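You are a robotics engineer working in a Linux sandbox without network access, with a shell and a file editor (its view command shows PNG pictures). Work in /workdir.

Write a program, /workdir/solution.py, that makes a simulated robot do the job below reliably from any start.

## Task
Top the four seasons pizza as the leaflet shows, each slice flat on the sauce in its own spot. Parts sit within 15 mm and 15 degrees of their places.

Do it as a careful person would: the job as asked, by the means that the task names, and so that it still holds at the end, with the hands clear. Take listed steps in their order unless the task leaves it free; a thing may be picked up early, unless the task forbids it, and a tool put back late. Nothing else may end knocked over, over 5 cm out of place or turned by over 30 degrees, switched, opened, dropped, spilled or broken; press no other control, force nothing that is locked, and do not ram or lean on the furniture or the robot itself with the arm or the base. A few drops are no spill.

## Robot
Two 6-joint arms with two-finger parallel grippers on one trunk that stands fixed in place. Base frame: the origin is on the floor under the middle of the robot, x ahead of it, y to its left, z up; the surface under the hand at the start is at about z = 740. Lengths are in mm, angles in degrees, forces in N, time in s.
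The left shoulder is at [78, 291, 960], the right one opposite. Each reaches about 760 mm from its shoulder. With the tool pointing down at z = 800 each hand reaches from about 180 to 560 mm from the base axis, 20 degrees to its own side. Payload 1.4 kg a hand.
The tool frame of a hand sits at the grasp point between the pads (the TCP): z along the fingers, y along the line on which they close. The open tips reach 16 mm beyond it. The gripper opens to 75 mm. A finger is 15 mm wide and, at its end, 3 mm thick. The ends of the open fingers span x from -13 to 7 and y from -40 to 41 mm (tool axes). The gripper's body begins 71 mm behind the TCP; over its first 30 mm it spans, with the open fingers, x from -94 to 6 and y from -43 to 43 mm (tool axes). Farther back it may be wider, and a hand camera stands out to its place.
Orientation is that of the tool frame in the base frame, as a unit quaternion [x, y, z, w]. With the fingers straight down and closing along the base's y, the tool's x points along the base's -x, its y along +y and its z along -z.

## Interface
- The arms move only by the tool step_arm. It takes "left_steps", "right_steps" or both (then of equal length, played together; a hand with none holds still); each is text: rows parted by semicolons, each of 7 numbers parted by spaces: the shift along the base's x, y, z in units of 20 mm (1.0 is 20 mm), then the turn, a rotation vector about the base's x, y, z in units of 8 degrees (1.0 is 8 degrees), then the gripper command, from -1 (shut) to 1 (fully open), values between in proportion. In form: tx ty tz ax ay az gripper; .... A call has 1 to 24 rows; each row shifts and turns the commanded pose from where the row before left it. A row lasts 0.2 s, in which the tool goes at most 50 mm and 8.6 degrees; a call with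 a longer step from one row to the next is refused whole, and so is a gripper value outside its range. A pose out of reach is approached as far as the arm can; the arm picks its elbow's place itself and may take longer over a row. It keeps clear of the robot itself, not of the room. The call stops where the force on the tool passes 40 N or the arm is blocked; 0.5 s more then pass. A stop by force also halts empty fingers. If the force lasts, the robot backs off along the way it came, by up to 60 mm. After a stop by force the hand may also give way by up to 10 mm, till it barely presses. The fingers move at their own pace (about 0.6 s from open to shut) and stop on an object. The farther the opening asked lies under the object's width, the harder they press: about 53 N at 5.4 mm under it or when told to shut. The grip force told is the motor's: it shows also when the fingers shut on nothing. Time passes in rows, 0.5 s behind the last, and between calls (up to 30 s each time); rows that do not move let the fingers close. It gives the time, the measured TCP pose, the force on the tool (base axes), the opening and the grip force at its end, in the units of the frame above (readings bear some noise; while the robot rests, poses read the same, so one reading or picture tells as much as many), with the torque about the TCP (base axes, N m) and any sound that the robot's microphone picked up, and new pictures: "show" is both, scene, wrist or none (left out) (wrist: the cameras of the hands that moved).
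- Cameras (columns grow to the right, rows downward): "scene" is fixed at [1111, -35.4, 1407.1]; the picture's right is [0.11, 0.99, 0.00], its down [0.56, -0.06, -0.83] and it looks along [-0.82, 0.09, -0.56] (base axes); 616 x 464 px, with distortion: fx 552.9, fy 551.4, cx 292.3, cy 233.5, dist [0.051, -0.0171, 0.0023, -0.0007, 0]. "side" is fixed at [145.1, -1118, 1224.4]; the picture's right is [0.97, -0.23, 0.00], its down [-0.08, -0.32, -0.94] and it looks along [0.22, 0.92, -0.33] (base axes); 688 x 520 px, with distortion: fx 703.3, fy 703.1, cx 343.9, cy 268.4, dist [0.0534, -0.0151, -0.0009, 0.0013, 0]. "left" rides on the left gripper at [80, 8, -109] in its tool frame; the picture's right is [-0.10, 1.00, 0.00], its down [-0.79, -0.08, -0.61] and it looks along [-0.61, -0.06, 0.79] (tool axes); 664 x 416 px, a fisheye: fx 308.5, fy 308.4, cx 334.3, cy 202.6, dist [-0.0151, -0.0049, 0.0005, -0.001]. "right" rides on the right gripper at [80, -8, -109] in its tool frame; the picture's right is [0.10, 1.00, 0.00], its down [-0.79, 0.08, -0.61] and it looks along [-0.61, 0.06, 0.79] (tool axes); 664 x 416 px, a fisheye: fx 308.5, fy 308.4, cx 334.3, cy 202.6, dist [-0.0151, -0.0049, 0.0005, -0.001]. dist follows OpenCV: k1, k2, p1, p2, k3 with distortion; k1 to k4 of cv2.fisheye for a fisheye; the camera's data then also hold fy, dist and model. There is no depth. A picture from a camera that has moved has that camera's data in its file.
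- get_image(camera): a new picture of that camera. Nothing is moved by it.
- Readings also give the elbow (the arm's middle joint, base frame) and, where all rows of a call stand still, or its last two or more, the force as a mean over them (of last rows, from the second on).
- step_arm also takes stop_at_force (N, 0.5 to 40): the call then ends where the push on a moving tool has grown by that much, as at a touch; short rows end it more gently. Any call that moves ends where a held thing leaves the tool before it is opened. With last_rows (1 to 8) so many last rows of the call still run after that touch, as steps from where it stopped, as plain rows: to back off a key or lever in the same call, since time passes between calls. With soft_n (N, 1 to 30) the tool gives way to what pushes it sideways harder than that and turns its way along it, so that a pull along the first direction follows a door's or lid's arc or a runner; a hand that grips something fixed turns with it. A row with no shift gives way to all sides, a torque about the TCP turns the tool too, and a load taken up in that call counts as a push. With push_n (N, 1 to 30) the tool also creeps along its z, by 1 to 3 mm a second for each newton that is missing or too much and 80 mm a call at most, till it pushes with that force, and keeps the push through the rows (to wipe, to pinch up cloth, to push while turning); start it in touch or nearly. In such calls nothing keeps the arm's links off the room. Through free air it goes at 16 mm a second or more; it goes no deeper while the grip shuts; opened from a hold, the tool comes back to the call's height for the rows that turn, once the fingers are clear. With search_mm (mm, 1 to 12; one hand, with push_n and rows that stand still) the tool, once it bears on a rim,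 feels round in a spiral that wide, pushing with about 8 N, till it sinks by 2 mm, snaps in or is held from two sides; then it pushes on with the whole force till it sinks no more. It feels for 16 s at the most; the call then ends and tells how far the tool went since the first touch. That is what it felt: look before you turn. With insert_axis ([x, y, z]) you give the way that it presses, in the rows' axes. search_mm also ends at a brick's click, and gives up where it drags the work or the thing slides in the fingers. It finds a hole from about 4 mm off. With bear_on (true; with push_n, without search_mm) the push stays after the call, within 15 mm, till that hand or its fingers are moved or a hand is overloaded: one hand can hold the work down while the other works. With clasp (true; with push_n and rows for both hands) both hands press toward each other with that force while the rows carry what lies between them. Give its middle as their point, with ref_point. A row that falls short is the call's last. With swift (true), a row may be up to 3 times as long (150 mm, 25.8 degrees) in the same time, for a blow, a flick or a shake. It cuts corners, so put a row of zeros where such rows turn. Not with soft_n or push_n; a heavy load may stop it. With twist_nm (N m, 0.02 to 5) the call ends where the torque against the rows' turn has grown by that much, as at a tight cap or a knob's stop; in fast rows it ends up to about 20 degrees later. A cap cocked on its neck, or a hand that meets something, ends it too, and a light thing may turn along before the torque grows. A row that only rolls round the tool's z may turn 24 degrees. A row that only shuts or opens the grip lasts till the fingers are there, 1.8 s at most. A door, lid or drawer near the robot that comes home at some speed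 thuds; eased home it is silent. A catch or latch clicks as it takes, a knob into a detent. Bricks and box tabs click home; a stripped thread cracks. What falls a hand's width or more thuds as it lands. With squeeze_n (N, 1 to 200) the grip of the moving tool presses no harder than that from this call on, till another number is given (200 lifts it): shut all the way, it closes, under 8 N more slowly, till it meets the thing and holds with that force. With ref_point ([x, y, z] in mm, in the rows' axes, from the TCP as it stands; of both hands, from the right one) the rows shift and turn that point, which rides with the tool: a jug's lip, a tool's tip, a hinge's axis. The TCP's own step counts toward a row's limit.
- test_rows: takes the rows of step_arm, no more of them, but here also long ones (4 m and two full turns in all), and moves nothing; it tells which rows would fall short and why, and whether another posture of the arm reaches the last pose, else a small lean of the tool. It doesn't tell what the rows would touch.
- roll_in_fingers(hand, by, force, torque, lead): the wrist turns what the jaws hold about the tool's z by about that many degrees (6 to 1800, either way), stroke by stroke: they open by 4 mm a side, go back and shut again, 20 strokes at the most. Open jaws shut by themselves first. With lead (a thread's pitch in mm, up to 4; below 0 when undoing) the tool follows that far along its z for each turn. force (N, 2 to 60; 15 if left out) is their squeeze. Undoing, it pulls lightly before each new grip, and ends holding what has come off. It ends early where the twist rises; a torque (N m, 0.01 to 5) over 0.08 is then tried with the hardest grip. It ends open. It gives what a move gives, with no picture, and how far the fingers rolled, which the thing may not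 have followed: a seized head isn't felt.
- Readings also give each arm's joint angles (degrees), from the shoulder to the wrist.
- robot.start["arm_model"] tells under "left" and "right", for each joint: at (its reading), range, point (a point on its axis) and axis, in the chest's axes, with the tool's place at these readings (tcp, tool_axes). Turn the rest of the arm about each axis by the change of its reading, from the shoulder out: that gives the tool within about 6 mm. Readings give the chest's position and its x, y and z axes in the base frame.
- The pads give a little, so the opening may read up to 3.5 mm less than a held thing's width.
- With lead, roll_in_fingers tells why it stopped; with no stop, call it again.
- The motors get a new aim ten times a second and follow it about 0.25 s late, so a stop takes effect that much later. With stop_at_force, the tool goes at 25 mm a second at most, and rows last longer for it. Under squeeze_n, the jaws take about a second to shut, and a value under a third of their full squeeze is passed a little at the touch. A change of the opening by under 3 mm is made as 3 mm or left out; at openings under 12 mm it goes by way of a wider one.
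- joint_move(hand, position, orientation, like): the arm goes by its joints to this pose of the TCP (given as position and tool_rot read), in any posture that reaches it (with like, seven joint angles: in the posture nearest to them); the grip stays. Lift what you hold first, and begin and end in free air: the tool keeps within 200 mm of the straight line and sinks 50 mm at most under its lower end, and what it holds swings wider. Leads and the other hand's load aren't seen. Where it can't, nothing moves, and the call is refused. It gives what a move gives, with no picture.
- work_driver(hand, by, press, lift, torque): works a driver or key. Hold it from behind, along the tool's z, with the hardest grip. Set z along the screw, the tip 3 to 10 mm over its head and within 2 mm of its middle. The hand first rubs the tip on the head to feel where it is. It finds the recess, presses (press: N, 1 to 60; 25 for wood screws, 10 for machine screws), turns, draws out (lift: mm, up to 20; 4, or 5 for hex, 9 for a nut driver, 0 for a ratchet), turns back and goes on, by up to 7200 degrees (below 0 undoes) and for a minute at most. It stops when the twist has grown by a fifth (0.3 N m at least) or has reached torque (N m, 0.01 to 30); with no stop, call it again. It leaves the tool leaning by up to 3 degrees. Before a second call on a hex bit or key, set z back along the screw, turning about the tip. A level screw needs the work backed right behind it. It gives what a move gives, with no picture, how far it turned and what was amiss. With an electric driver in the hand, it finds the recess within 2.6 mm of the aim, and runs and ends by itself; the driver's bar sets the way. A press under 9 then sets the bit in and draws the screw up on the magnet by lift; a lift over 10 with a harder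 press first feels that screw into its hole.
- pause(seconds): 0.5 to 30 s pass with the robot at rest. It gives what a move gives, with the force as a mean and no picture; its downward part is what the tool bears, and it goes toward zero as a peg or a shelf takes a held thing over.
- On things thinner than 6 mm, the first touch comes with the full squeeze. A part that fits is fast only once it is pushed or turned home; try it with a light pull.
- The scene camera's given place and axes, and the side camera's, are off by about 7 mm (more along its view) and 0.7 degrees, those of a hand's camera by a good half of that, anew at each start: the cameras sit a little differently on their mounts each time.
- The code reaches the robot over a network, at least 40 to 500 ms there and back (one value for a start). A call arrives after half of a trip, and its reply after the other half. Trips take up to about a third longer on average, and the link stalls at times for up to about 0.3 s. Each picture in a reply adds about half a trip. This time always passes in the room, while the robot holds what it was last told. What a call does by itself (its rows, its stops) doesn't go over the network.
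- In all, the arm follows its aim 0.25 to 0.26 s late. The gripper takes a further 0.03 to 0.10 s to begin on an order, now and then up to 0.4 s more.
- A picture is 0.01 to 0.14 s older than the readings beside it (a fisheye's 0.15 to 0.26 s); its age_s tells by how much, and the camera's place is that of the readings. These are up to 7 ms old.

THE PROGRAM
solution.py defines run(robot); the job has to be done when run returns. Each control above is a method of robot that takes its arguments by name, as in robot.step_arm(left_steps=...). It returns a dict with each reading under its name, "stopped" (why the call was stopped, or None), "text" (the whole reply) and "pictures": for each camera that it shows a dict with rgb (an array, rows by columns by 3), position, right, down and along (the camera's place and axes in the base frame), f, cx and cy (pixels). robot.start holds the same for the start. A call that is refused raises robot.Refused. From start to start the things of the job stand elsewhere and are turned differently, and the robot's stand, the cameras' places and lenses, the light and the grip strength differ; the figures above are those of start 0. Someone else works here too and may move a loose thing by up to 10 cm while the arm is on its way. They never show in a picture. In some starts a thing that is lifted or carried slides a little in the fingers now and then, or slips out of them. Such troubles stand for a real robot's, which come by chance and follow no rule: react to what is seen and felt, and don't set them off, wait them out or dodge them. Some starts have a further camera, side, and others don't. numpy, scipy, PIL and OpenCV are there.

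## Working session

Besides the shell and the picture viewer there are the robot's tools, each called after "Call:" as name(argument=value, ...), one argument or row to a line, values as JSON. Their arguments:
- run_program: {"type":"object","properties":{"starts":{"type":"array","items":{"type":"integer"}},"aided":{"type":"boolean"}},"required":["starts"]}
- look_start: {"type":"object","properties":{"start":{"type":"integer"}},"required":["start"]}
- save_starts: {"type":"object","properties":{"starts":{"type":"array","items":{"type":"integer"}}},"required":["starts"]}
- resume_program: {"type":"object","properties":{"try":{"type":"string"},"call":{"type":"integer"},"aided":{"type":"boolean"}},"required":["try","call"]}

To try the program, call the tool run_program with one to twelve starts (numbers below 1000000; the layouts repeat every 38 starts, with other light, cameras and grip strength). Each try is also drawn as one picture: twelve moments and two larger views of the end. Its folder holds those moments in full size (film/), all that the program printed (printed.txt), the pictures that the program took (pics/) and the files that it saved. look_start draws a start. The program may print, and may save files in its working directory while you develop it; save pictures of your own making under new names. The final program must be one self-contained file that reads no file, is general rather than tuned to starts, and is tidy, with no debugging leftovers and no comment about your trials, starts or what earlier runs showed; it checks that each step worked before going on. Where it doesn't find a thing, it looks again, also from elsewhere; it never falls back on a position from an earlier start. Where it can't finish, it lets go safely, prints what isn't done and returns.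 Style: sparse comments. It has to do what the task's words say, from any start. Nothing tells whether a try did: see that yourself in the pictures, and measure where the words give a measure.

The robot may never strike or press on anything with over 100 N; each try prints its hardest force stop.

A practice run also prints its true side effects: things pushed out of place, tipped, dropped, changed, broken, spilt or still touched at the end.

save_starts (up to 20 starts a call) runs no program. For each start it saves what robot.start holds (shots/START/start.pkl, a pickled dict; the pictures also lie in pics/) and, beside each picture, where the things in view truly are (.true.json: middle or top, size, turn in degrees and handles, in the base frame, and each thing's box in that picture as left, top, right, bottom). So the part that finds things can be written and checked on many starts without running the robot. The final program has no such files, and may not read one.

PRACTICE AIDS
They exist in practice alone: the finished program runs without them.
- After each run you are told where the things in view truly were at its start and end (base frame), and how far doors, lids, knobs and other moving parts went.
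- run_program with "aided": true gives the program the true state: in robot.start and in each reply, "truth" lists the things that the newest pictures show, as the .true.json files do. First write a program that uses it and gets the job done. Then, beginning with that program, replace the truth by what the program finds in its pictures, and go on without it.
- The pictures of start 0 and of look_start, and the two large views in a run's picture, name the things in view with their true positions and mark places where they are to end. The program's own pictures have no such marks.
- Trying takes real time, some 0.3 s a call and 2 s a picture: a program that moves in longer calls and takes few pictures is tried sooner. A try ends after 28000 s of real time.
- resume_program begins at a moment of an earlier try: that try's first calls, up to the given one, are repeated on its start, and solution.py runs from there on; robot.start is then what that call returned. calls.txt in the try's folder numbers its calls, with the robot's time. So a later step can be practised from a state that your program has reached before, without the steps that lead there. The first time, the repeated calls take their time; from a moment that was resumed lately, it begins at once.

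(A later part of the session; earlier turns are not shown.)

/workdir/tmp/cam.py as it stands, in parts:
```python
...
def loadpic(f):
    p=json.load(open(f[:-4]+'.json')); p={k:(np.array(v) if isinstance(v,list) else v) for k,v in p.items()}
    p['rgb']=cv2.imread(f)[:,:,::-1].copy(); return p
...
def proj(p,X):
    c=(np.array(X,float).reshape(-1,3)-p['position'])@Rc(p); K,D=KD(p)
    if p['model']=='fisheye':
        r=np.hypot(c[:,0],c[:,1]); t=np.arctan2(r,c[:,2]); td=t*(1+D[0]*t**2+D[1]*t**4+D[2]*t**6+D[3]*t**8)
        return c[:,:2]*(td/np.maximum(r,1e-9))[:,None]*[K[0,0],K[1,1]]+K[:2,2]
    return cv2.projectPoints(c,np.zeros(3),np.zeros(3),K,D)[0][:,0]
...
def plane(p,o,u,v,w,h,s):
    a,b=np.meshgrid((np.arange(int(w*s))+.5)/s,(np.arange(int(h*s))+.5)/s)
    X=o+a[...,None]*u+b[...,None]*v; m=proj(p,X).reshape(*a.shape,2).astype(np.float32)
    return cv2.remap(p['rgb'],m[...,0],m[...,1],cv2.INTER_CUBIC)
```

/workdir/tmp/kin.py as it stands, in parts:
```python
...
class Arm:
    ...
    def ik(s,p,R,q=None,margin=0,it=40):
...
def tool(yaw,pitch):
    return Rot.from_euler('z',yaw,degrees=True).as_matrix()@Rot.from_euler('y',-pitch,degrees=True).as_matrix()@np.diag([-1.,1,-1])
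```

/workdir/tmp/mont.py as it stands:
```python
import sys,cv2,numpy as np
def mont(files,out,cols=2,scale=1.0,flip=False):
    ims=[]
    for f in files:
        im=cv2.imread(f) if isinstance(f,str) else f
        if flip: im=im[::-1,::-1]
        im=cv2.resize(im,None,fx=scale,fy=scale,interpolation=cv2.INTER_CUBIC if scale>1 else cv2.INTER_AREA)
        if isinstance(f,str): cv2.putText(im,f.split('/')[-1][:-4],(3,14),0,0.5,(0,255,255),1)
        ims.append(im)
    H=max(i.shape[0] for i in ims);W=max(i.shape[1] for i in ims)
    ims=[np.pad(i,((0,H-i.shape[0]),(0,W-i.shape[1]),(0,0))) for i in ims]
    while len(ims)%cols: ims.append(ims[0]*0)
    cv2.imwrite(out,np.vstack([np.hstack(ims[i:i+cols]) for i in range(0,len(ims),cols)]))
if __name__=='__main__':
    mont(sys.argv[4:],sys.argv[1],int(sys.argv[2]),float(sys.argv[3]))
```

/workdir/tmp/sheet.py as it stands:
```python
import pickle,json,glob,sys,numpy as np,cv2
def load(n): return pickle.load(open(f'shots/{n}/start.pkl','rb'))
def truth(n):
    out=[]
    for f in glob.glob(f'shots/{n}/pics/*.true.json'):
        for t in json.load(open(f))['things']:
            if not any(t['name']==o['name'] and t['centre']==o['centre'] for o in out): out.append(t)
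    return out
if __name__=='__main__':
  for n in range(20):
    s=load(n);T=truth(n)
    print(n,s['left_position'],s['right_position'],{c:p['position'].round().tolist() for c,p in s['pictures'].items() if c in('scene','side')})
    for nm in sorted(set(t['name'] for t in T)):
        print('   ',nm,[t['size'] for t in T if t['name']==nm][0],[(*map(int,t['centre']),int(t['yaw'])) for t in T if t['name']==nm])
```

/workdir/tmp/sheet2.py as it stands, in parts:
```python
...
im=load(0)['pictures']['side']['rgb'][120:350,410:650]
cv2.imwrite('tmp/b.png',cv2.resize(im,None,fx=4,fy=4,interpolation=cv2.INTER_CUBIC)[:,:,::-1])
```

Call:
run_program(
  starts=[0],
  aided=true,
)

```text
start 0: the program ran to its end; ended at 27 s after 15 calls; force stops 0; side effects: none; picture: runs/005_start0/film.png
truly, at the start (base frame, mm): pizza base middle [367.0, 39.0, 761.0], turned -46.0 degrees; mozzarella slice middle [512.0, -208.0, 750.0], turned -84.0 degrees; tomato slice middle [356.0, 400.0, 749.0], turned 167.0 degrees; tomato slice middle [471.0, 380.0, 749.0], turned 60.0 degrees; tomato slice middle [225.0, 417.0, 745.0], turned -84.0 degrees; mushroom slice middle [308.0, 306.0, 749.0], turned -96.0 degrees; mushroom slice middle [387.0, 297.0, 749.0], turned -96.0 degrees; mushroom slice middle [467.0, 288.0, 749.0], turned -96.0 degrees; courgette slice middle [342.0, -307.0, 749.0], turned -84.0 degrees; courgette slice middle [422.0, -298.0, 749.0], turned -84.0 degrees; courgette slice middle [501.0, -289.0, 749.0], turned -84.0 degrees; olive ring middle [294.0, -231.0, 749.0], turned -84.0 degrees; olive ring middle [343.0, -226.0, 749.0], turned -84.0 degrees; olive ring middle [393.0, -220.0, 749.0], turned -84.0 degrees; olive ring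 middle [443.0, -215.0, 749.0], turned -84.0 degrees; round pizza board middle [433.0, 51.0, 746.0], turned -102.0 degrees
truly, at the end (base frame, mm): pizza base middle [367.0, 39.0, 761.0], turned -46.0 degrees; mozzarella slice middle [512.0, -208.0, 750.0], turned -84.0 degrees; tomato slice middle [356.0, 400.0, 749.0], turned 167.0 degrees; tomato slice middle [471.0, 380.0, 749.0], turned 60.0 degrees; tomato slice middle [225.0, 417.0, 745.0], turned -84.0 degrees; mushroom slice middle [308.0, 306.0, 749.0], turned -96.0 degrees; mushroom slice middle [387.0, 297.0, 749.0], turned -96.0 degrees; mushroom slice middle [467.0, 288.0, 749.0], turned -96.0 degrees; courgette slice middle [342.0, -307.0, 749.0], turned -84.0 degrees; courgette slice middle [422.0, -298.0, 749.0], turned -84.0 degrees; courgette slice middle [501.0, -289.0, 749.0], turned -84.0 degrees; olive ring middle [294.0, -231.0, 749.0], turned -84.0 degrees; olive ring middle [343.0, -226.0, 749.0], turned -84.0 degrees; olive ring middle [393.0, -220.0, 749.0], turned -84.0 degrees; olive ring middle [443.0, -215.0, 749.0], turned -84.0 degrees; round pizza board middle [433.0, 51.0, 746.0], turned -102.0 degrees
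.0, 36.0, 11.0], 'yaw': -84.0, 'tilt': 0, 'foot_top_z': [744.0, 755.0]}, {'name': 'courgette slice', 'centre': [422.0, -298.0, 749.0], 'size': [36.0, 36.0, 11.0], 'yaw': -84.0, 'tilt': 0, 'foot_top_z': [744.0, 755.0]}, {'name': 'courgette slice', 'centre': [501.0, -289.0, 749.0], 'size': [36.0, 36.0, 11.0], 'yaw': -84.0, 'tilt': 0, 'foot_top_z': [744.0, 755.0]}, {'name': 'olive ring', 'centre': [294.0, -231.0, 749.0], 'size': [20.0, 17.0, 11.0], 'yaw': -84.0, 'tilt': 0, 'foot_top_z': [744.0, 755.0]}, {'name': 'olive ring', 'centre': [343.0, -226.0, 749.0], 'size': [20.0, 17.0, 11.0], 'yaw': -84.0, 'tilt': 0, 'foot_top_z': [744.0, 755.0]}, {'name': 'olive ring', 'centre': [393.0, -220.0, 749.0], 'size': [20.0, 17.0, 11.0], 'yaw': -84.0, 'tilt': 0, 'foot_top_z': [744.0, 755.0]}, {'name': 'olive ring', 'centre': [443.0, -215.0, 749.0], 'size': [20.0, 17.0, 11.0], 'yaw': -84.0, 'tilt': 0, 'foot_top_z': [744.0, 755.0]}, {'name': 'round pizza board', 'centre': [433.0, 51.0, 746.0], 'size': [272.0, 272.0, 13.0], 'yaw': -102.0, 'tilt': 0, 'foot_top_z': [740.0, 753.0]}]}
right [ 450. -180.  920.] err [-0.3  2.   2.4] [ 0.1 -0.   0.1] [-1.6, -0.6, 0.1] 75.1 None 2.0
right [ 600. -180.  860.] err [-1.4  0.8  2.4] [-0.3 -0.3 -0.1] [-4.0, -0.3, -1.0] 75.1 None 4.1
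right [ 625. -180.  850.] err [-1.5  1.6  1.9] [ 0.1  0.1 -0.1] [2.1, 1.4, -0.4] 75.1 None 5.4
right [ 635. -160.  845.] err [-1.5 -0.8  0.8] [-0.2  0.6  0.3] [-3.8, -1.4, 0.3] 75.1 None 6.8
right [ 635. -200.  845.] err [-1.6  0.6 -4.3] [-0.4  0.7 -0.1] [4.3, 0.5, 0.3] 75.1 None 8.3
right [ 630. -130.  845.] err [-0.7  0.4  2.1] [-0.1 -0.1  0.3] [-5.1, -3.1, -0.5] 75.1 None 10.0
right [625. -70. 845.] err [-0.1  0.2  3.2] [ 0.2 -0.1  0.2] [-5.6, -2.7, -0.1] 75.1 None 11.6
right [610. -70. 830.] err [ -7.3  -4.2 -15.6] [-0.6  2.  -0. ] [-1.1, -1.2, -2.1] 75.1 None 12.9
right [610. -20. 845.] err [ 0.3 -1.6 -0.8] [-0.3  0.  -0.4] [-2.4, -2.0, -1.1] 75.1 None 14.4
right [ 450. -250.  920.] err [ 2.7  0.4 -1. ] [-0.3 -0.3 -0.1] [2.3, 0.4, -0.1] 75.1 None 17.4
left [450. 120. 920.] err [-0.6 -0.6  2.2] [-0.4 -0.3  0.1] [-0.7, 0.3, 1.2] 75.1 None 19.4
left [610. 120. 850.] err [-2.2  0.3  2.7] [ 0.  -0.   0.3] [-5.3, 1.2, 0.8] 75.1 None 21.5
left [610.  30. 850.] err [-1.4  0.1 -4.7] [ 0.5  0.9 -0.2] [9.8, -6.5, 0.1] 75.1 None 23.2
left [400.  60. 960.] err [10.2  0.1 -9.7] [-0.1 -1.5  0.8] [-1.0, 0.0, -0.6] 75.1 None 25.4
left [420.  40. 900.] err [-2.2 12.3 25.8] [-1.3 -4.3  0.8] [4.6, -3.0, 1.3] 75.1 None 26.5
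```

```bash
cd /workdir; ls runs/005_start0/pics | grep png | tr '\n' ' '; python3 - <<'E'
import sys,glob; sys.path.insert(0,'tmp')
from cam import *; from mont import mont
fs=sorted(glob.glob('runs/005_start0/pics/*right.png'))[1:]
fl=sorted(glob.glob('runs/005_start0/pics/*left.png'))[1:]
o=np.array([790,190,1010.]); u=np.array([0.03,-1,0]); v=np.array([-.5,-0.015,-.866])
ims=[np.clip(plane(loadpic(f),o+130*v,u,v,480,200,1.9)[:,:,::-1]*1.5,0,255).astype(np.uint8) for f in [fs[1],fs[2],fs[4],fs[7],fl[0],fl[1]]]
mont(ims,'tmp/a.png',2)
E
```

```text
000_left.png 000_right.png 000_scene.png 000_side.png 002_right.png 003_right.png 005_right.png 006_right.png 007_right.png 008_right.png 010_right.png 011_right.png 015_left.png 016_left.png 018_left.png 019_left.png 019_scene.png 
```

View /workdir/tmp/a.png

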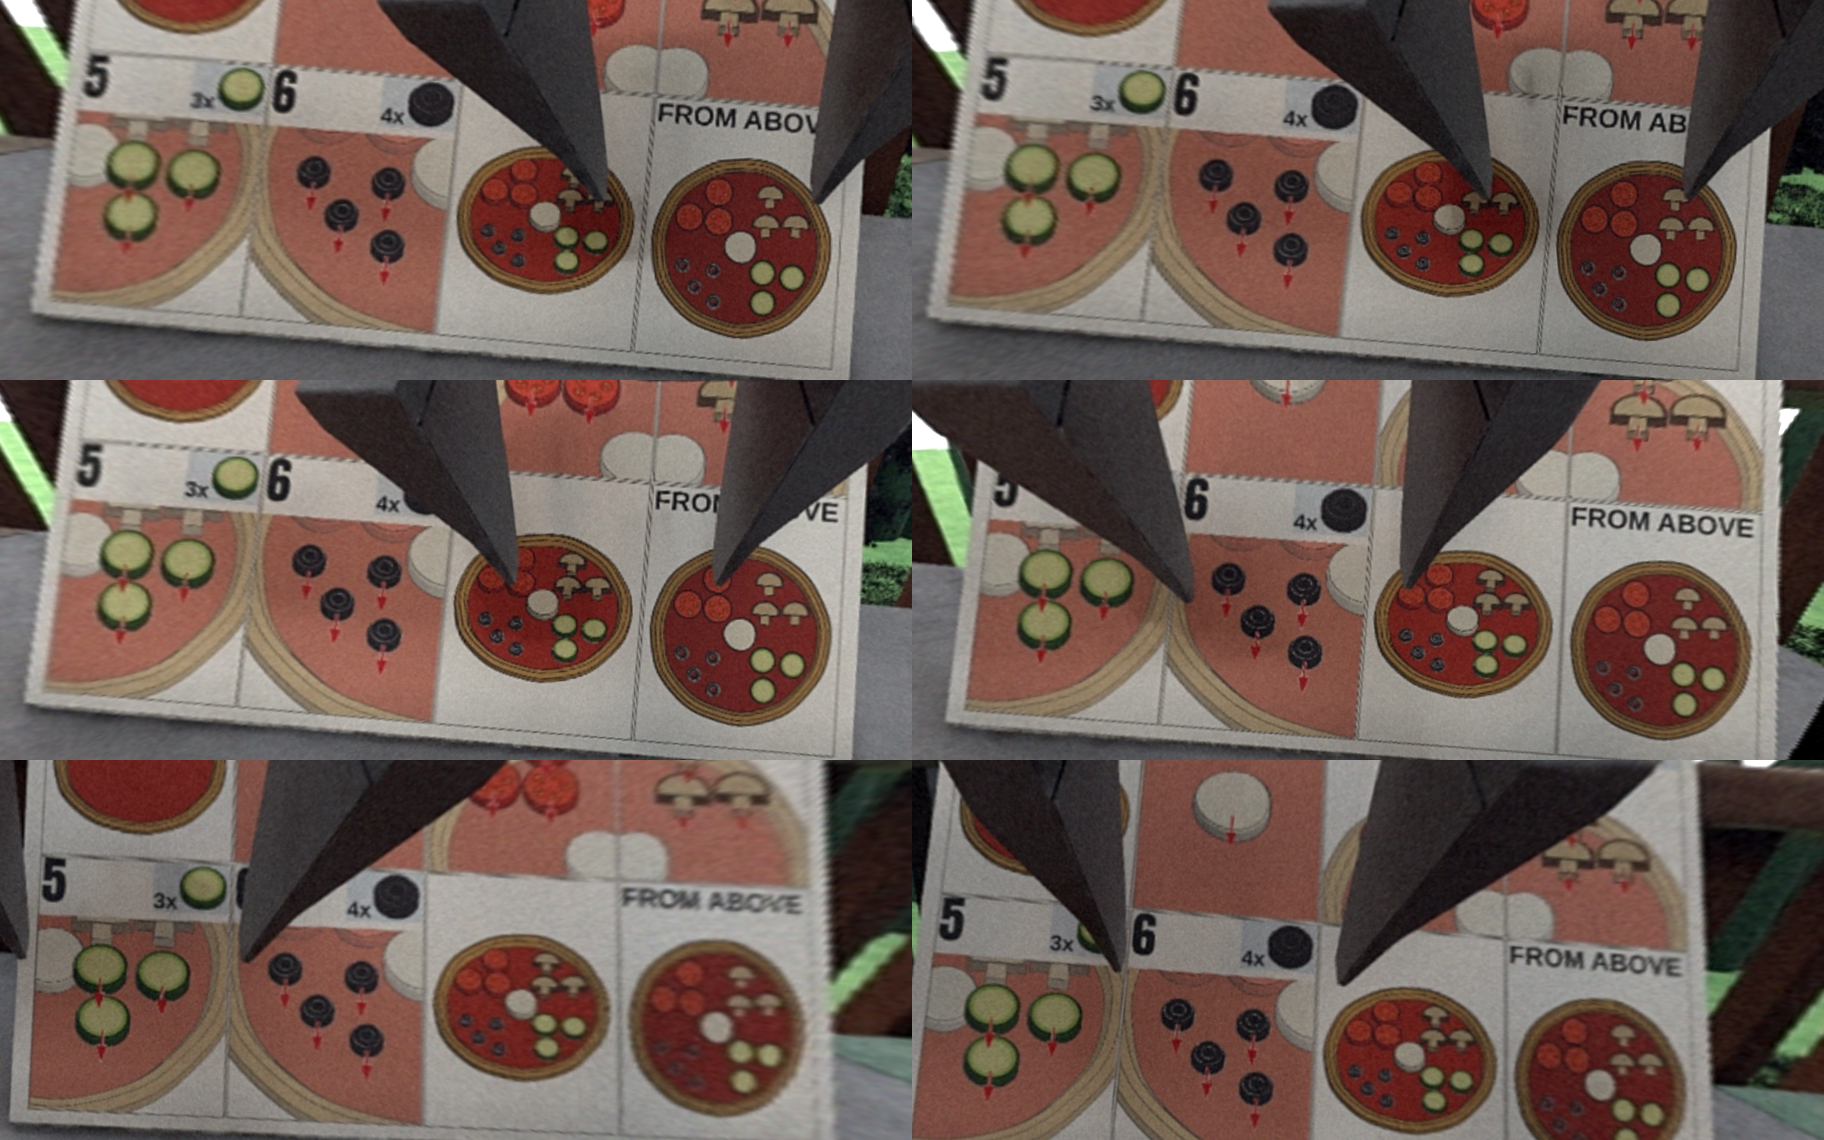

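```bash
cd /workdir; cat > tmp/leaf.py <<'E'
import sys,glob; sys.path.insert(0,'tmp')
from cam import *; from mont import mont
fs=sorted(glob.glob('runs/005_start0/pics/*right.png'))[1:]
o=np.array([790,190,1010.]); u=np.array([0.03,-1,0]); v=np.array([-.5,-0.015,-.866])
S=6
ims=[plane(loadpic(f),o+165*v+310*u,u,v,160,170,S)[:,:,::-1] for f in fs]
ref=ims[1]; g=lambda i:cv2.GaussianBlur(cv2.cvtColor(i,cv2.COLOR_BGR2GRAY),(0,0),3).astype(np.float32)
acc=[]
for im in ims:
    W=np.eye(3,dtype=np.float32)
    m=np.zeros(ref.shape[:2],np.uint8); m[300:950,150:830]=255
    r=cv2.matchTemplate(g(im),g(ref)[400:850,250:700],cv2.TM_CCOEFF_NORMED); y,x=np.unravel_index(r.argmax(),r.shape); W[:2,2]=x-250,y-400
    try:
        cc,W=cv2.findTransformECC(g(ref),g(im),W,cv2.MOTION_HOMOGRAPHY,(3,200,1e-6),m); print(cc)
        if cc>0.9: acc.append(cv2.warpPerspective(im,W,ref.shape[1::-1],flags=cv2.INTER_CUBIC|cv2.WARP_INVERSE_MAP).astype(float))
    except Exception as e: print('fail')
a=np.clip(np.median(acc,0)*1.6,0,255).astype(np.uint8); cv2.imwrite('tmp/leaf_raw.png',a)
E
python3 tmp/leaf.py
```

```text
0.9163191223254786
0.9999999687305876
0.8819717941791734
0.8874594653211553
0.8635078017247373
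0.8603084033796191
0.6874156447860199
0.8518437189960449
```

View /workdir/tmp/leaf_raw.png

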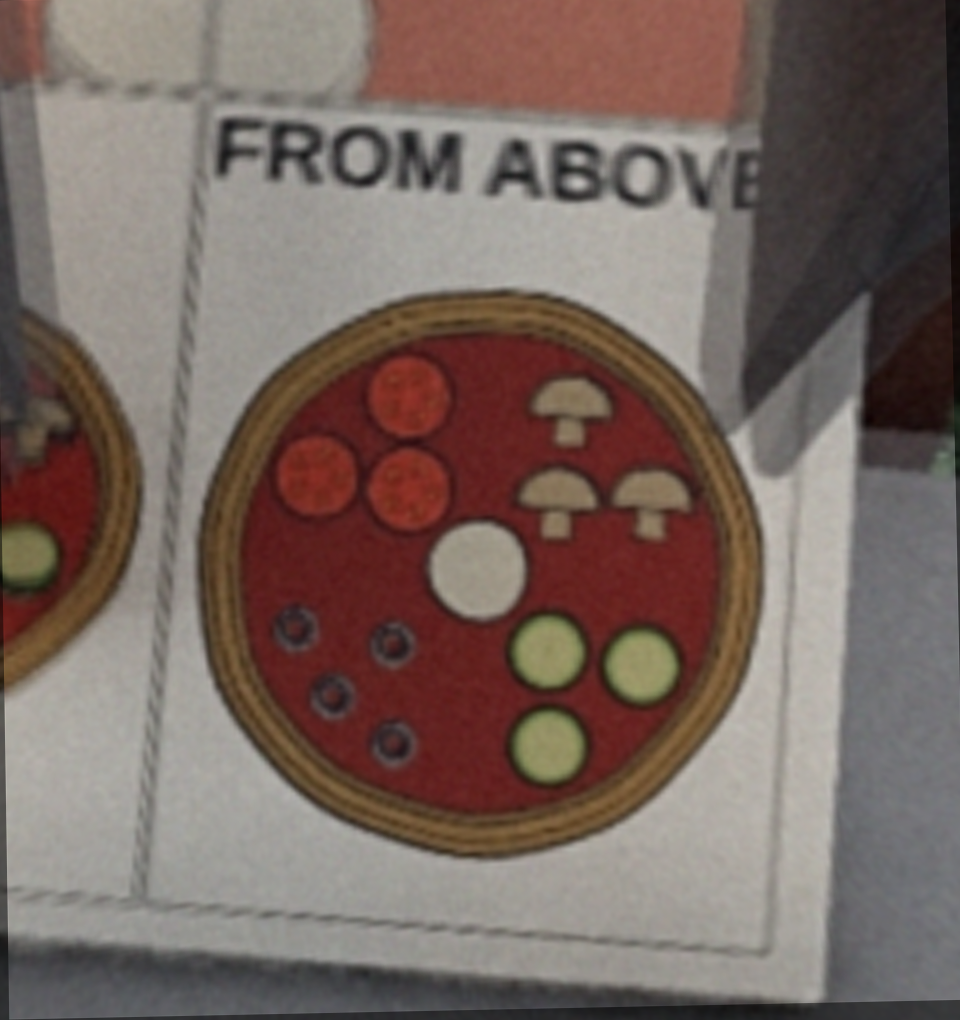

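```bash
cd /workdir; cat > tmp/leaf2.py <<'E'
import cv2,numpy as np
from scipy.optimize import least_squares
from scipy.ndimage import map_coordinates
a=cv2.imread('tmp/leaf_raw.png')
src=np.float32([[207,97],[817,131],[769,951],[139,902]])
H=cv2.getPerspectiveTransform(src,np.float32([[0,0],[800,0],[800,1030],[0,1030]])+40)
b=cv2.warpPerspective(a,H,(880,1110),flags=cv2.INTER_CUBIC)
g=cv2.GaussianBlur(b.astype(float),(0,0),2)
c0=cv2.perspectiveTransform(np.float32([[[480,571]]]),H)[0,0]
pts=[]
for t in np.radians(np.arange(0,360,3)):
    r=np.arange(330,400,.5); v=map_coordinates(g[...,0],[c0[1]+r*np.sin(t),c0[0]+r*np.cos(t)],order=1)
    k=np.gradient(v).argmax(); pts.append(c0+(r[k]-4)*np.array([np.cos(t),np.sin(t)]))
pts=np.array(pts)
f=least_squares(lambda p:(np.hypot((pts[:,0]-p[0])/p[2],(pts[:,1]-p[1])/p[3])-1)*360,[*c0,360,360],loss='soft_l1'); print(f.x,np.median(abs(f.fun)))
cx,cy,ra,rb=f.x
S=4; M=np.array([[124.5*S/ra,0,520-cx*124.5*S/ra],[0,124.5*S/rb,520-cy*124.5*S/rb],[0,0,1]])@H
c=cv2.warpPerspective(a,M,(1040,1040),flags=cv2.INTER_CUBIC)
raw={'mozz':[(478,570,50)],'tom':[(409,396,43),(316,477,43),(409,489,43)],'cour':[(547,651,38),(642,666,38),(548,746,38)],'ol':[(296,628,22),(392,644,22),(332,695,22),(393,743,22)]}
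G=cv2.GaussianBlur(c.astype(float),(0,0),3)
for k,v in raw.items():
    for x,y,r in v:
        p=cv2.perspectiveTransform(np.float32([[[x,y]]]),M)[0,0]; R={'mozz':21,'tom':18,'cour':14,'ol':11}[k]*S
        ch={'mozz':G[...,1],'tom':G[...,2],'cour':G[...,1],'ol':-G[...,2]}[k]
        t=np.radians(np.arange(0,360,5))
        def sc(q): return -(map_coordinates(ch,[q[1]+(q[2]-5)*np.sin(t),q[0]+(q[2]-5)*np.cos(t)],order=1)-map_coordinates(ch,[q[1]+(q[2]+5)*np.sin(t),q[0]+(q[2]+5)*np.cos(t)],order=1)).mean()
        from scipy.optimize import minimize
        q=minimize(sc,[*p,R],method='Powell').x; P=(q[:2]-520)/S*[1,-1]
        print(k,P.round(1),'r',round(q[2]/S,1),'polar',round(np.hypot(*P),1),round(np.degrees(np.arctan2(P[1],P[0])),1))
for i in range(-120,121,10):
    col=(0,255,255) if i%50==0 else (200,200,200); d=c.copy()
    cv2.line(d,(520+i*S,0),(520+i*S,1040),col,1); cv2.line(d,(0,520+i*S),(1040,520+i*S),col,1); c=cv2.addWeighted(c,.7,d,.3,0)
cv2.imwrite('tmp/a.png',c)
E
python3 tmp/leaf2.py
```

```text
[440.31260055 625.99545747 361.2027352  354.33860563] 1.475651983255335
mozz [ 0.4 -0.1] r 21.2 polar 0.4 -12.8
tom [-36.1  75. ] r 17.8 polar 83.2 115.7
tom [-74.5  36.9] r 17.7 polar 83.1 153.6
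tom [-33.   33.5] r 17.8 polar 47.0 134.5
cour [ 33.8 -33.9] r 15.3 polar 47.9 -45.1
cour [ 75.  -37.3] r 15.2 polar 83.7 -26.4
cour [ 36.8 -75.1] r 15.2 polar 83.6 -63.9
ol [-78.7 -31.5] r 7.6 polar 84.7 -158.2
ol [-35.2 -35.5] r 7.3 polar 49.9 -134.8
ol [-60.1 -59.4] r 7.7 polar 84.5 -135.4
ol [-31.7 -76.4] r 9.0 polar 82.7 -112.6
```

View /workdir/tmp/a.png

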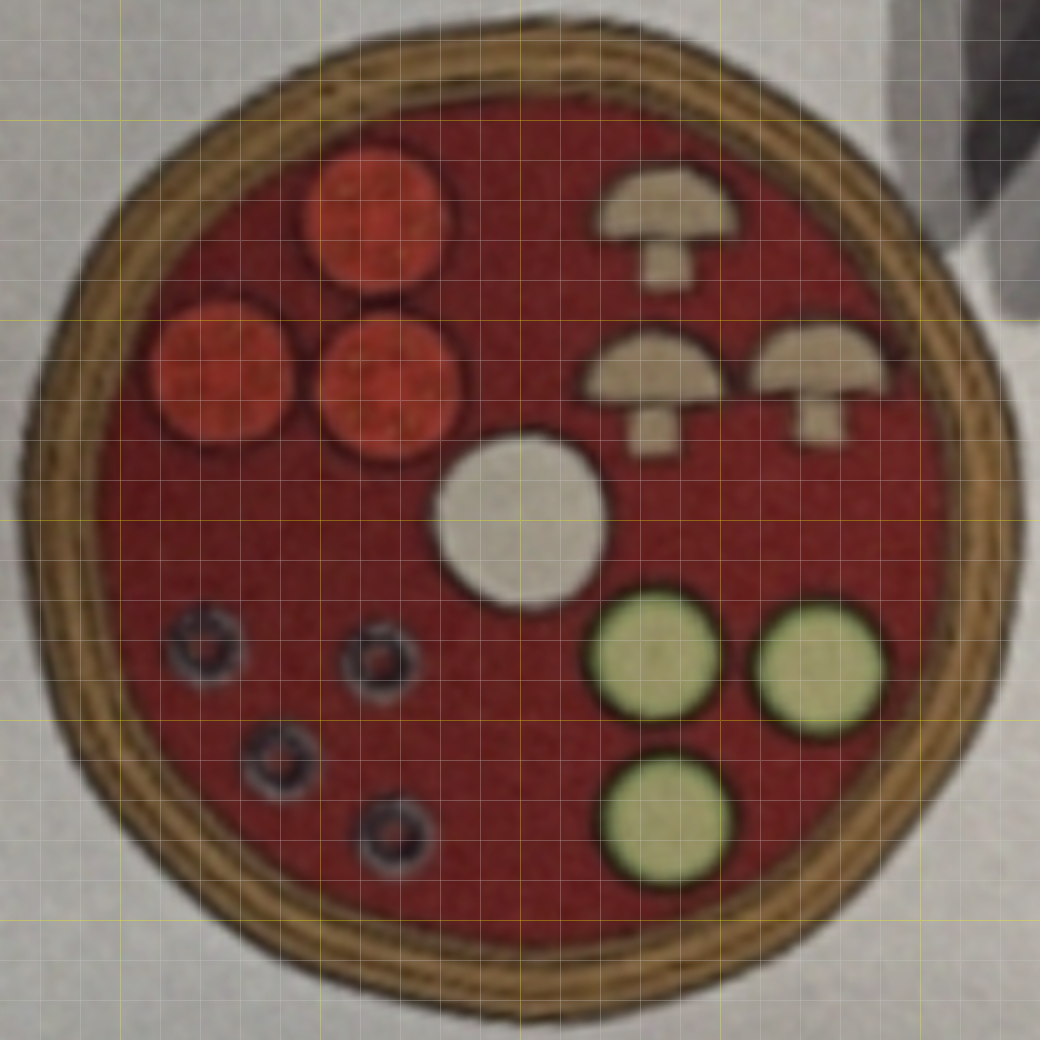

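```bash
cd /workdir
python3 - <<'E'
import sys; sys.path.insert(0,'tmp')
from sheet import *; from cam import *; from mont import mont
ims=[]
for n in range(40):
    s=load(n);T=truth(n)
    m=np.mean([t['centre'] for t in T if t['name']=='mushroom slice'],0); mx=round((m[0]-430)/50)*50; my=round((m[1]-301)/50)*50
    best=None
    for c in('scene','side'):
        p=s['pictures'][c]; ctr=np.array([735+mx,-130+my,800.]); d=p['position']-ctr; cs=d@[-.866,0,.5]/np.linalg.norm(d); q=cs*p['f']/np.linalg.norm(d)
        if best is None or q>best[0]: best=(q,p,ctr)
    if best[0]>0.3:
        u=np.array([0,-1.,0]); v=np.array([-.5,0,-.866])
        im=plane(best[1],best[2]-170*u-130*v,u,v,300,210,1.05)[:,:,::-1].copy(); cv2.putText(im,str(n),(3,14),0,.5,(0,255,255),1); ims.append(im)
mont(ims[:24],'tmp/a.png',6)
mont([load(n)['pictures']['left' if n%2 else 'right']['rgb'][:,:,::-1] for n in (1,2,4,5,9,15,16,17,20,22,25,26,27,29,32,35)],'tmp/b.png',4,0.7)
E
```

```text
(no output)
```

View /workdir/tmp/a.png

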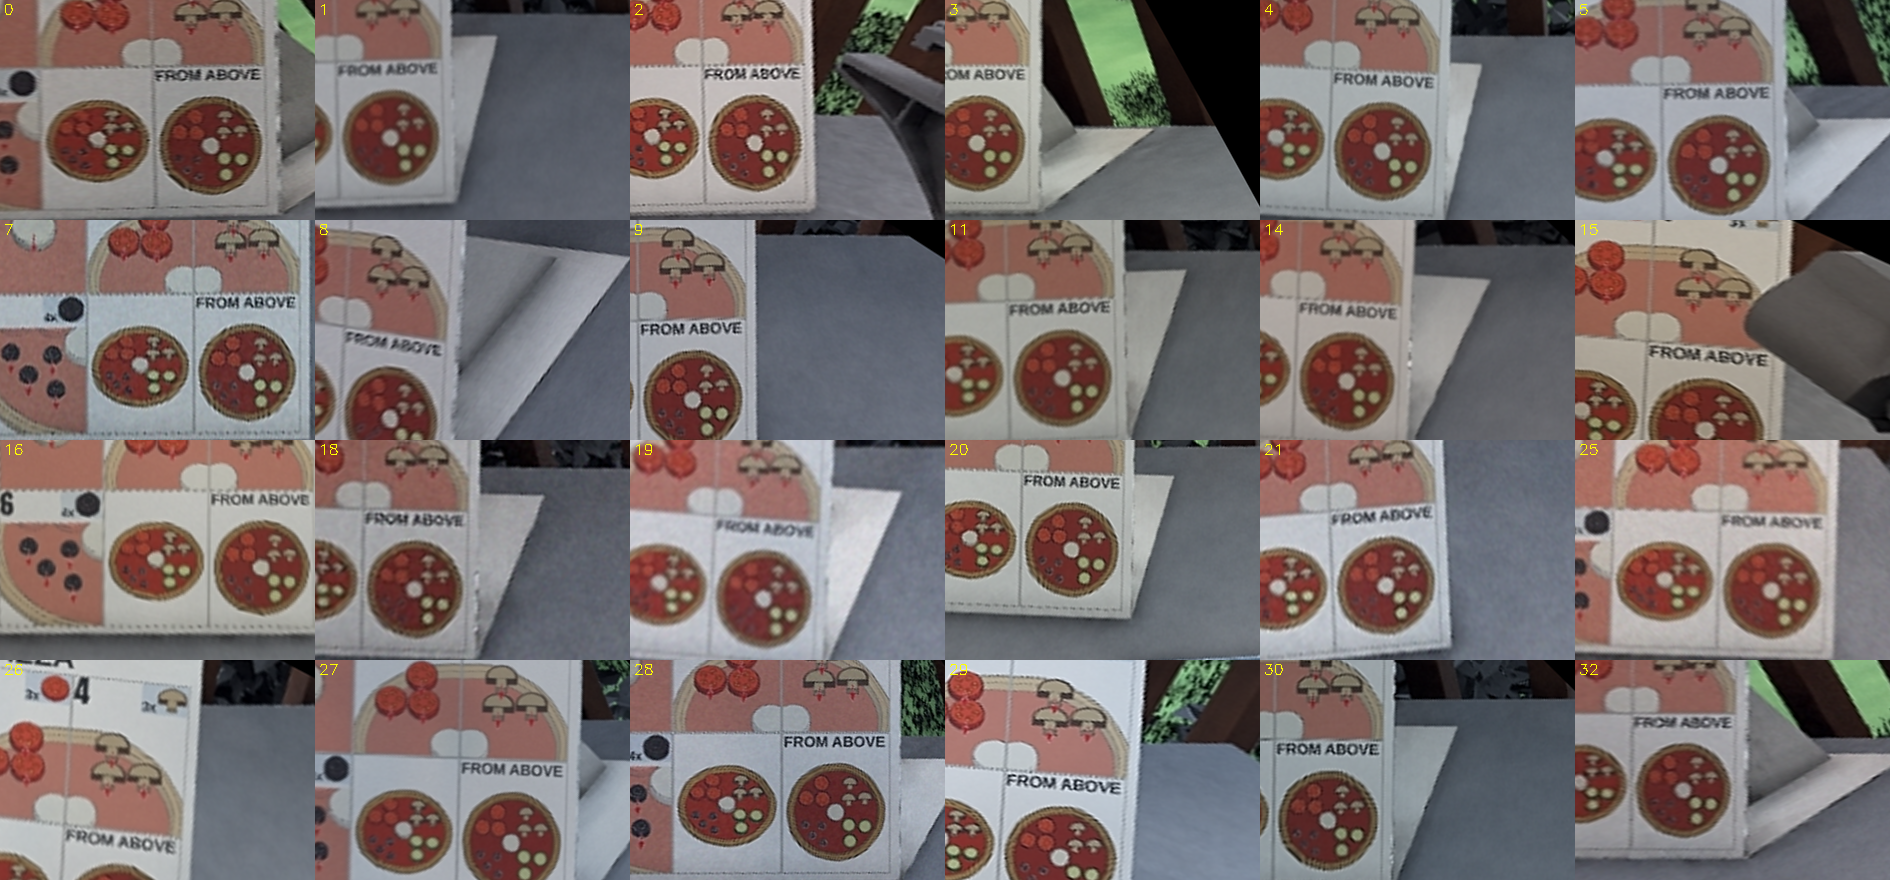

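View /workdir/tmp/b.png

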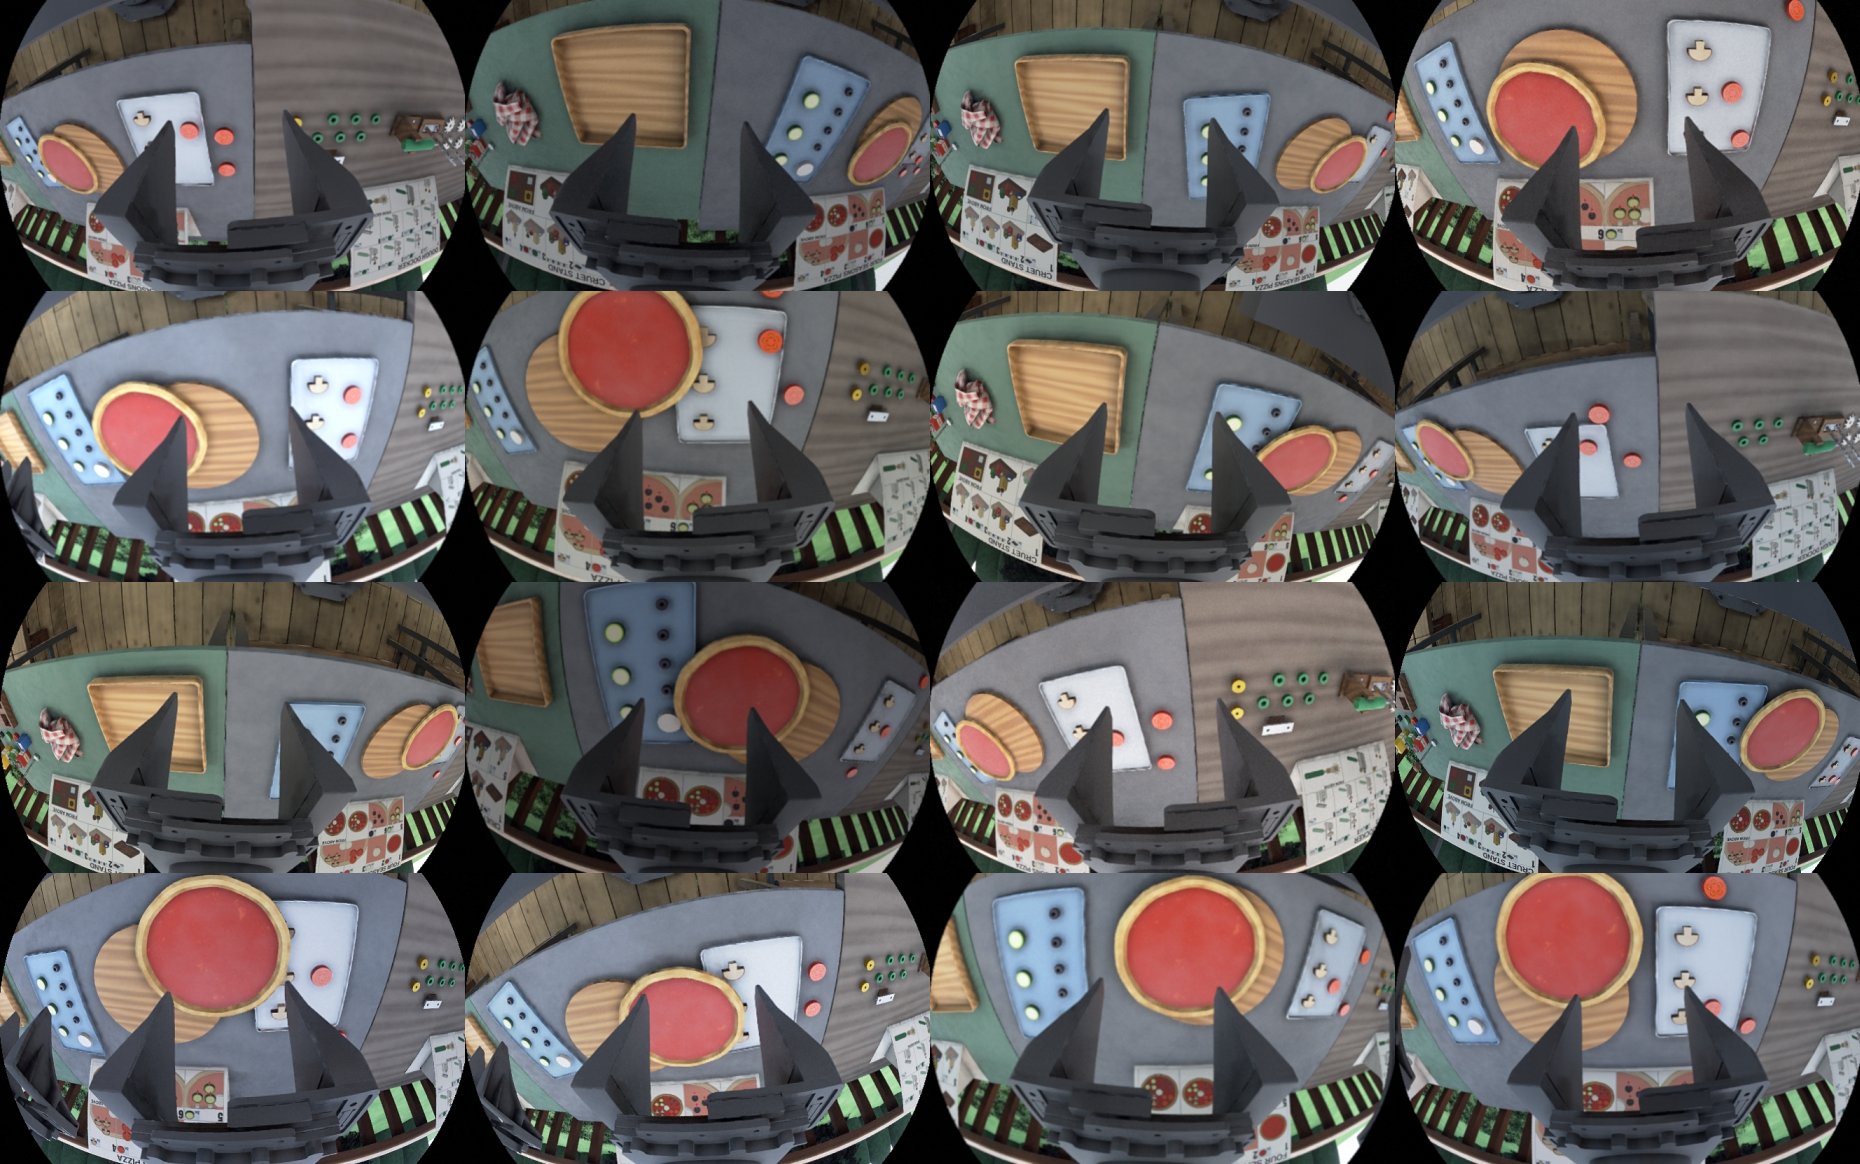

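```bash
cd /workdir
cp tmp/kin.py tmp/kin_copy.txt; cat tmp/kin.py > solution.py; cat >> solution.py <<'E'
import pickle
def run(robot):
    st=robot.start; log=[st]
    T=st['truth']; T=T['things'] if isinstance(T,dict) else T
    cmd={h:[np.array(st[h+'_position']),Rot.from_quat(st[h+'_tool_rot']).as_matrix()] for h in('left','right')}
    def go(h,p,R,g=1,show='wrist',hold=2):
        p=np.array(p,float); d=p-cmd[h][0]; w=Rot.from_matrix(R@cmd[h][1].T).as_rotvec(degrees=True)
        n=int(max(1,np.ceil(np.linalg.norm(d)/35),np.ceil(np.linalg.norm(w)/7)))
        rows=[' '.join('%.4f'%v for v in [*d/n/20,*w/n/8,g])]*n+['0 0 0 0 0 0 %g'%g]*hold
        r=robot.step_arm(**{h+'_steps':';'.join(rows[:24])},show=show)
        cmd[h]=[p,R]; r['cmd']=(h,p,R)
        log.append(r); return r
    rng=np.random.default_rng(1)
    pz=np.array([t['centre'] for t in T if t['name']=='pizza base'][0])
    tr={'left':np.mean([t['centre'] for t in T if t['name']=='mushroom slice'],0)+[0,30,0],'right':np.mean([t['centre'] for t in T if t['name'][:4] in('oliv','cour')],0)}
    go('left',[280,420,970],tool(0,0),show='none'); go('right',[280,-420,970],tool(0,0),show='none')
    for h,s in(('left',1),('right',-1)):
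        A=Arm(st,h); k=0
        for ctr,n in((tr[h],13),(pz,9)):
            k=0
            while k<n:
                p=ctr+[rng.uniform(-30,130),rng.uniform(-70,70),0]; p[2]=rng.uniform(810,900)
                rad=np.degrees(np.arctan2(p[1]-300*s,p[0]-60))
                R=tool(rad+rng.uniform(-55,55),rng.uniform(-10,30))
                if p[0]>pz[0]+110 and abs(p[1]-pz[1])<300: continue
                q,e=A.ik(p,R,margin=8)
                if e>1 or q[2]<np.radians(35): continue
                go(h,p,R,g=[1,1,0.3,-1][k%4],hold=4); k+=1
        go(h,[280,420*s,970],tool(0,0))
    pickle.dump(log,open('log.pkl','wb'))
E
```

```text
(no output)
```

Call:
run_program(
  starts=[0,5,14],
  aided=true,
)

```text
start 0: the program ran to its end; ended at 142 s after 48 calls; force stops 0; side effects: none; picture: runs/006_start0/film.png
truly, at the start (base frame, mm): pizza base middle [367.0, 39.0, 761.0], turned -46.0 degrees; mozzarella slice middle [512.0, -208.0, 750.0], turned -84.0 degrees; tomato slice middle [356.0, 400.0, 749.0], turned 167.0 degrees; tomato slice middle [471.0, 380.0, 749.0], turned 60.0 degrees; tomato slice middle [225.0, 417.0, 745.0], turned -84.0 degrees; mushroom slice middle [308.0, 306.0, 749.0], turned -96.0 degrees; mushroom slice middle [387.0, 297.0, 749.0], turned -96.0 degrees; mushroom slice middle [467.0, 288.0, 749.0], turned -96.0 degrees; courgette slice middle [342.0, -307.0, 749.0], turned -84.0 degrees; courgette slice middle [422.0, -298.0, 749.0], turned -84.0 degrees; courgette slice middle [501.0, -289.0, 749.0], turned -84.0 degrees; olive ring middle [294.0, -231.0, 749.0], turned -84.0 degrees; olive ring middle [343.0, -226.0, 749.0], turned -84.0 degrees; olive ring middle [393.0, -220.0, 749.0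], turned -84.0 degrees; olive ring middle [443.0, -215.0, 749.0], turned -84.0 degrees; round pizza board middle [433.0, 51.0, 746.0], turned -102.0 degrees
truly, at the end (base frame, mm): pizza base middle [367.0, 39.0, 761.0], turned -46.0 degrees; mozzarella slice middle [512.0, -208.0, 750.0], turned -84.0 degrees; tomato slice middle [356.0, 400.0, 749.0], turned 167.0 degrees; tomato slice middle [471.0, 380.0, 749.0], turned 60.0 degrees; tomato slice middle [225.0, 417.0, 745.0], turned -84.0 degrees; mushroom slice middle [308.0, 306.0, 749.0], turned -96.0 degrees; mushroom slice middle [387.0, 297.0, 749.0], turned -96.0 degrees; mushroom slice middle [467.0, 288.0, 749.0], turned -96.0 degrees; courgette slice middle [342.0, -307.0, 749.0], turned -84.0 degrees; courgette slice middle [422.0, -298.0, 749.0], turned -84.0 degrees; courgette slice middle [501.0, -289.0, 749.0], turned -84.0 degrees; olive ring middle [294.0, -231.0, 749.0], turned -84.0 degrees; olive ring middle [343.0, -226.0, 749.0], turned -84.0 degrees; olive ring middle [393.0, -220.0, 749.0], turned -84.0 degrees; olive ring middle [443.0, -215.0, 749.0], turned -84.0 degrees; steel topping tray middle [392.0, 337.0, 745.0], turned -96.0 degrees

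start 5: the program ran to its end; ended at 162 s after 48 calls; force stops 0; side effects: none; picture: runs/006_start5/film.png
truly, at the start (base frame, mm): pizza base middle [433.0, -93.0, 761.0], turned -93.0 degrees; mozzarella slice middle [486.0, -305.0, 750.0], turned -88.0 degrees; tomato slice middle [385.0, 255.0, 749.0], turned 122.0 degrees; tomato slice middle [216.0, 369.0, 745.0], turned -131.0 degrees; tomato slice middle [486.0, 295.0, 749.0], turned -106.0 degrees; mushroom slice middle [314.0, 189.0, 749.0], turned -88.0 degrees; mushroom slice middle [394.0, 191.0, 749.0], turned -88.0 degrees; mushroom slice middle [474.0, 193.0, 749.0], turned -88.0 degrees; courgette slice middle [308.0, -391.0, 749.0], turned -88.0 degrees; courgette slice middle [388.0, -388.0, 749.0], turned -88.0 degrees; courgette slice middle [468.0, -386.0, 749.0], turned -88.0 degrees; olive ring middle [266.0, -312.0, 749.0], turned -88.0 degrees; olive ring middle [316.0, -311.0, 749.0], turned -88.0 degrees; olive ring middle [366.0, -309.0, 749.0], turned -88.0 degrees; olive ring middle [416.0, -307.0, 749.0], turned -88.0 degrees; round pizza board middle [401.0, -48.0, 746.0], turned -97.0 degrees
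truly, at the end (base frame, mm): pizza base middle [433.0, -93.0, 761.0], turned -93.0 degrees; mozzarella slice middle [486.0, -305.0, 750.0], turned -88.0 degrees; tomato slice middle [385.0, 255.0, 749.0], turned 122.0 degrees; tomato slice middle [216.0, 369.0, 745.0], turned -131.0 degrees; tomato slice middle [486.0, 295.0, 749.0], turned -106.0 degrees; mushroom slice middle [314.0, 189.0, 749.0], turned -88.0 degrees; mushroom slice middle [394.0, 191.0, 749.0], turned -88.0 degrees; mushroom slice middle [474.0, 193.0, 749.0], turned -88.0 degrees; courgette slice middle [308.0, -391.0, 749.0], turned -88.0 degrees; courgette slice middle [388.0, -388.0, 749.0], turned -88.0 degrees; courgette slice middle [468.0, -386.0, 749.0], turned -88.0 degrees; olive ring middle [266.0, -312.0, 749.0], turned -88.0 degrees; olive ring middle [316.0, -311.0, 749.0], turned -88.0 degrees; olive ring middle [366.0, -309.0, 749.0], turned -88.0 degrees; olive ring middle [416.0, -307.0, 749.0], turned -88.0 degrees; thumb nut middle [326.0, 514.0, 748.0], turned 180.0 degrees

start 14: the program ran to its end; ended at 157 s after 48 calls; force stops 0; side effects: none; picture: runs/006_start14/film.png
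truly, at the start (base frame, mm): pizza base middle [467.0, 107.0, 761.0], turned -29.0 degrees; mozzarella slice middle [540.0, -138.0, 750.0], turned -82.0 degrees; tomato slice middle [293.0, 504.0, 745.0], turned 150.0 degrees; tomato slice middle [262.0, 392.0, 745.0], turned -105.0 degrees; tomato slice middle [423.0, 519.0, 745.0], turned 56.0 degrees; mushroom slice middle [350.0, 351.0, 749.0], turned -90.0 degrees; mushroom slice middle [430.0, 351.0, 749.0], turned -90.0 degrees; mushroom slice middle [510.0, 351.0, 749.0], turned -90.0 degrees; courgette slice middle [373.0, -241.0, 749.0], turned -82.0 degrees; courgette slice middle [452.0, -230.0, 749.0], turned -82.0 degrees; courgette slice middle [531.0, -220.0, 749.0], turned -82.0 degrees; olive ring middle [322.0, -167.0, 749.0], turned -82.0 degrees; olive ring middle [372.0, -161.0, 749.0], turned -82.0 degrees; olive ring middle [421.0, -154.0, 749.0], turned -82.0 degrees; olive ring middle [471.0, -147.0, 749.0], turned -82.0 degrees; round pizza board middle [437.0, 122.0, 746.0], turned -81.0 degrees
truly, at the end (base frame, mm): pizza base middle [467.0, 107.0, 761.0], turned -29.0 degrees; mozzarella slice middle [540.0, -138.0, 750.0], turned -82.0 degrees; tomato slice middle [293.0, 504.0, 745.0], turned 150.0 degrees; tomato slice middle [262.0, 392.0, 745.0], turned -105.0 degrees; tomato slice middle [423.0, 519.0, 745.0], turned 56.0 degrees; mushroom slice middle [350.0, 351.0, 749.0], turned -90.0 degrees; mushroom slice middle [430.0, 351.0, 749.0], turned -90.0 degrees; mushroom slice middle [510.0, 351.0, 749.0], turned -90.0 degrees; courgette slice middle [373.0, -241.0, 749.0], turned -82.0 degrees; courgette slice middle [452.0, -230.0, 749.0], turned -82.0 degrees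; courgette slice middle [531.0, -220.0, 749.0], turned -82.0 degrees; olive ring middle [322.0, -167.0, 749.0], turned -82.0 degrees; olive ring middle [372.0, -161.0, 749.0], turned -82.0 degrees; olive ring middle [421.0, -154.0, 749.0], turned -82.0 degrees; olive ring middle [471.0, -147.0, 749.0], turned -82.0 degrees; bread tray middle [380.0, -535.0, 755.0], turned -90.0 degrees
```

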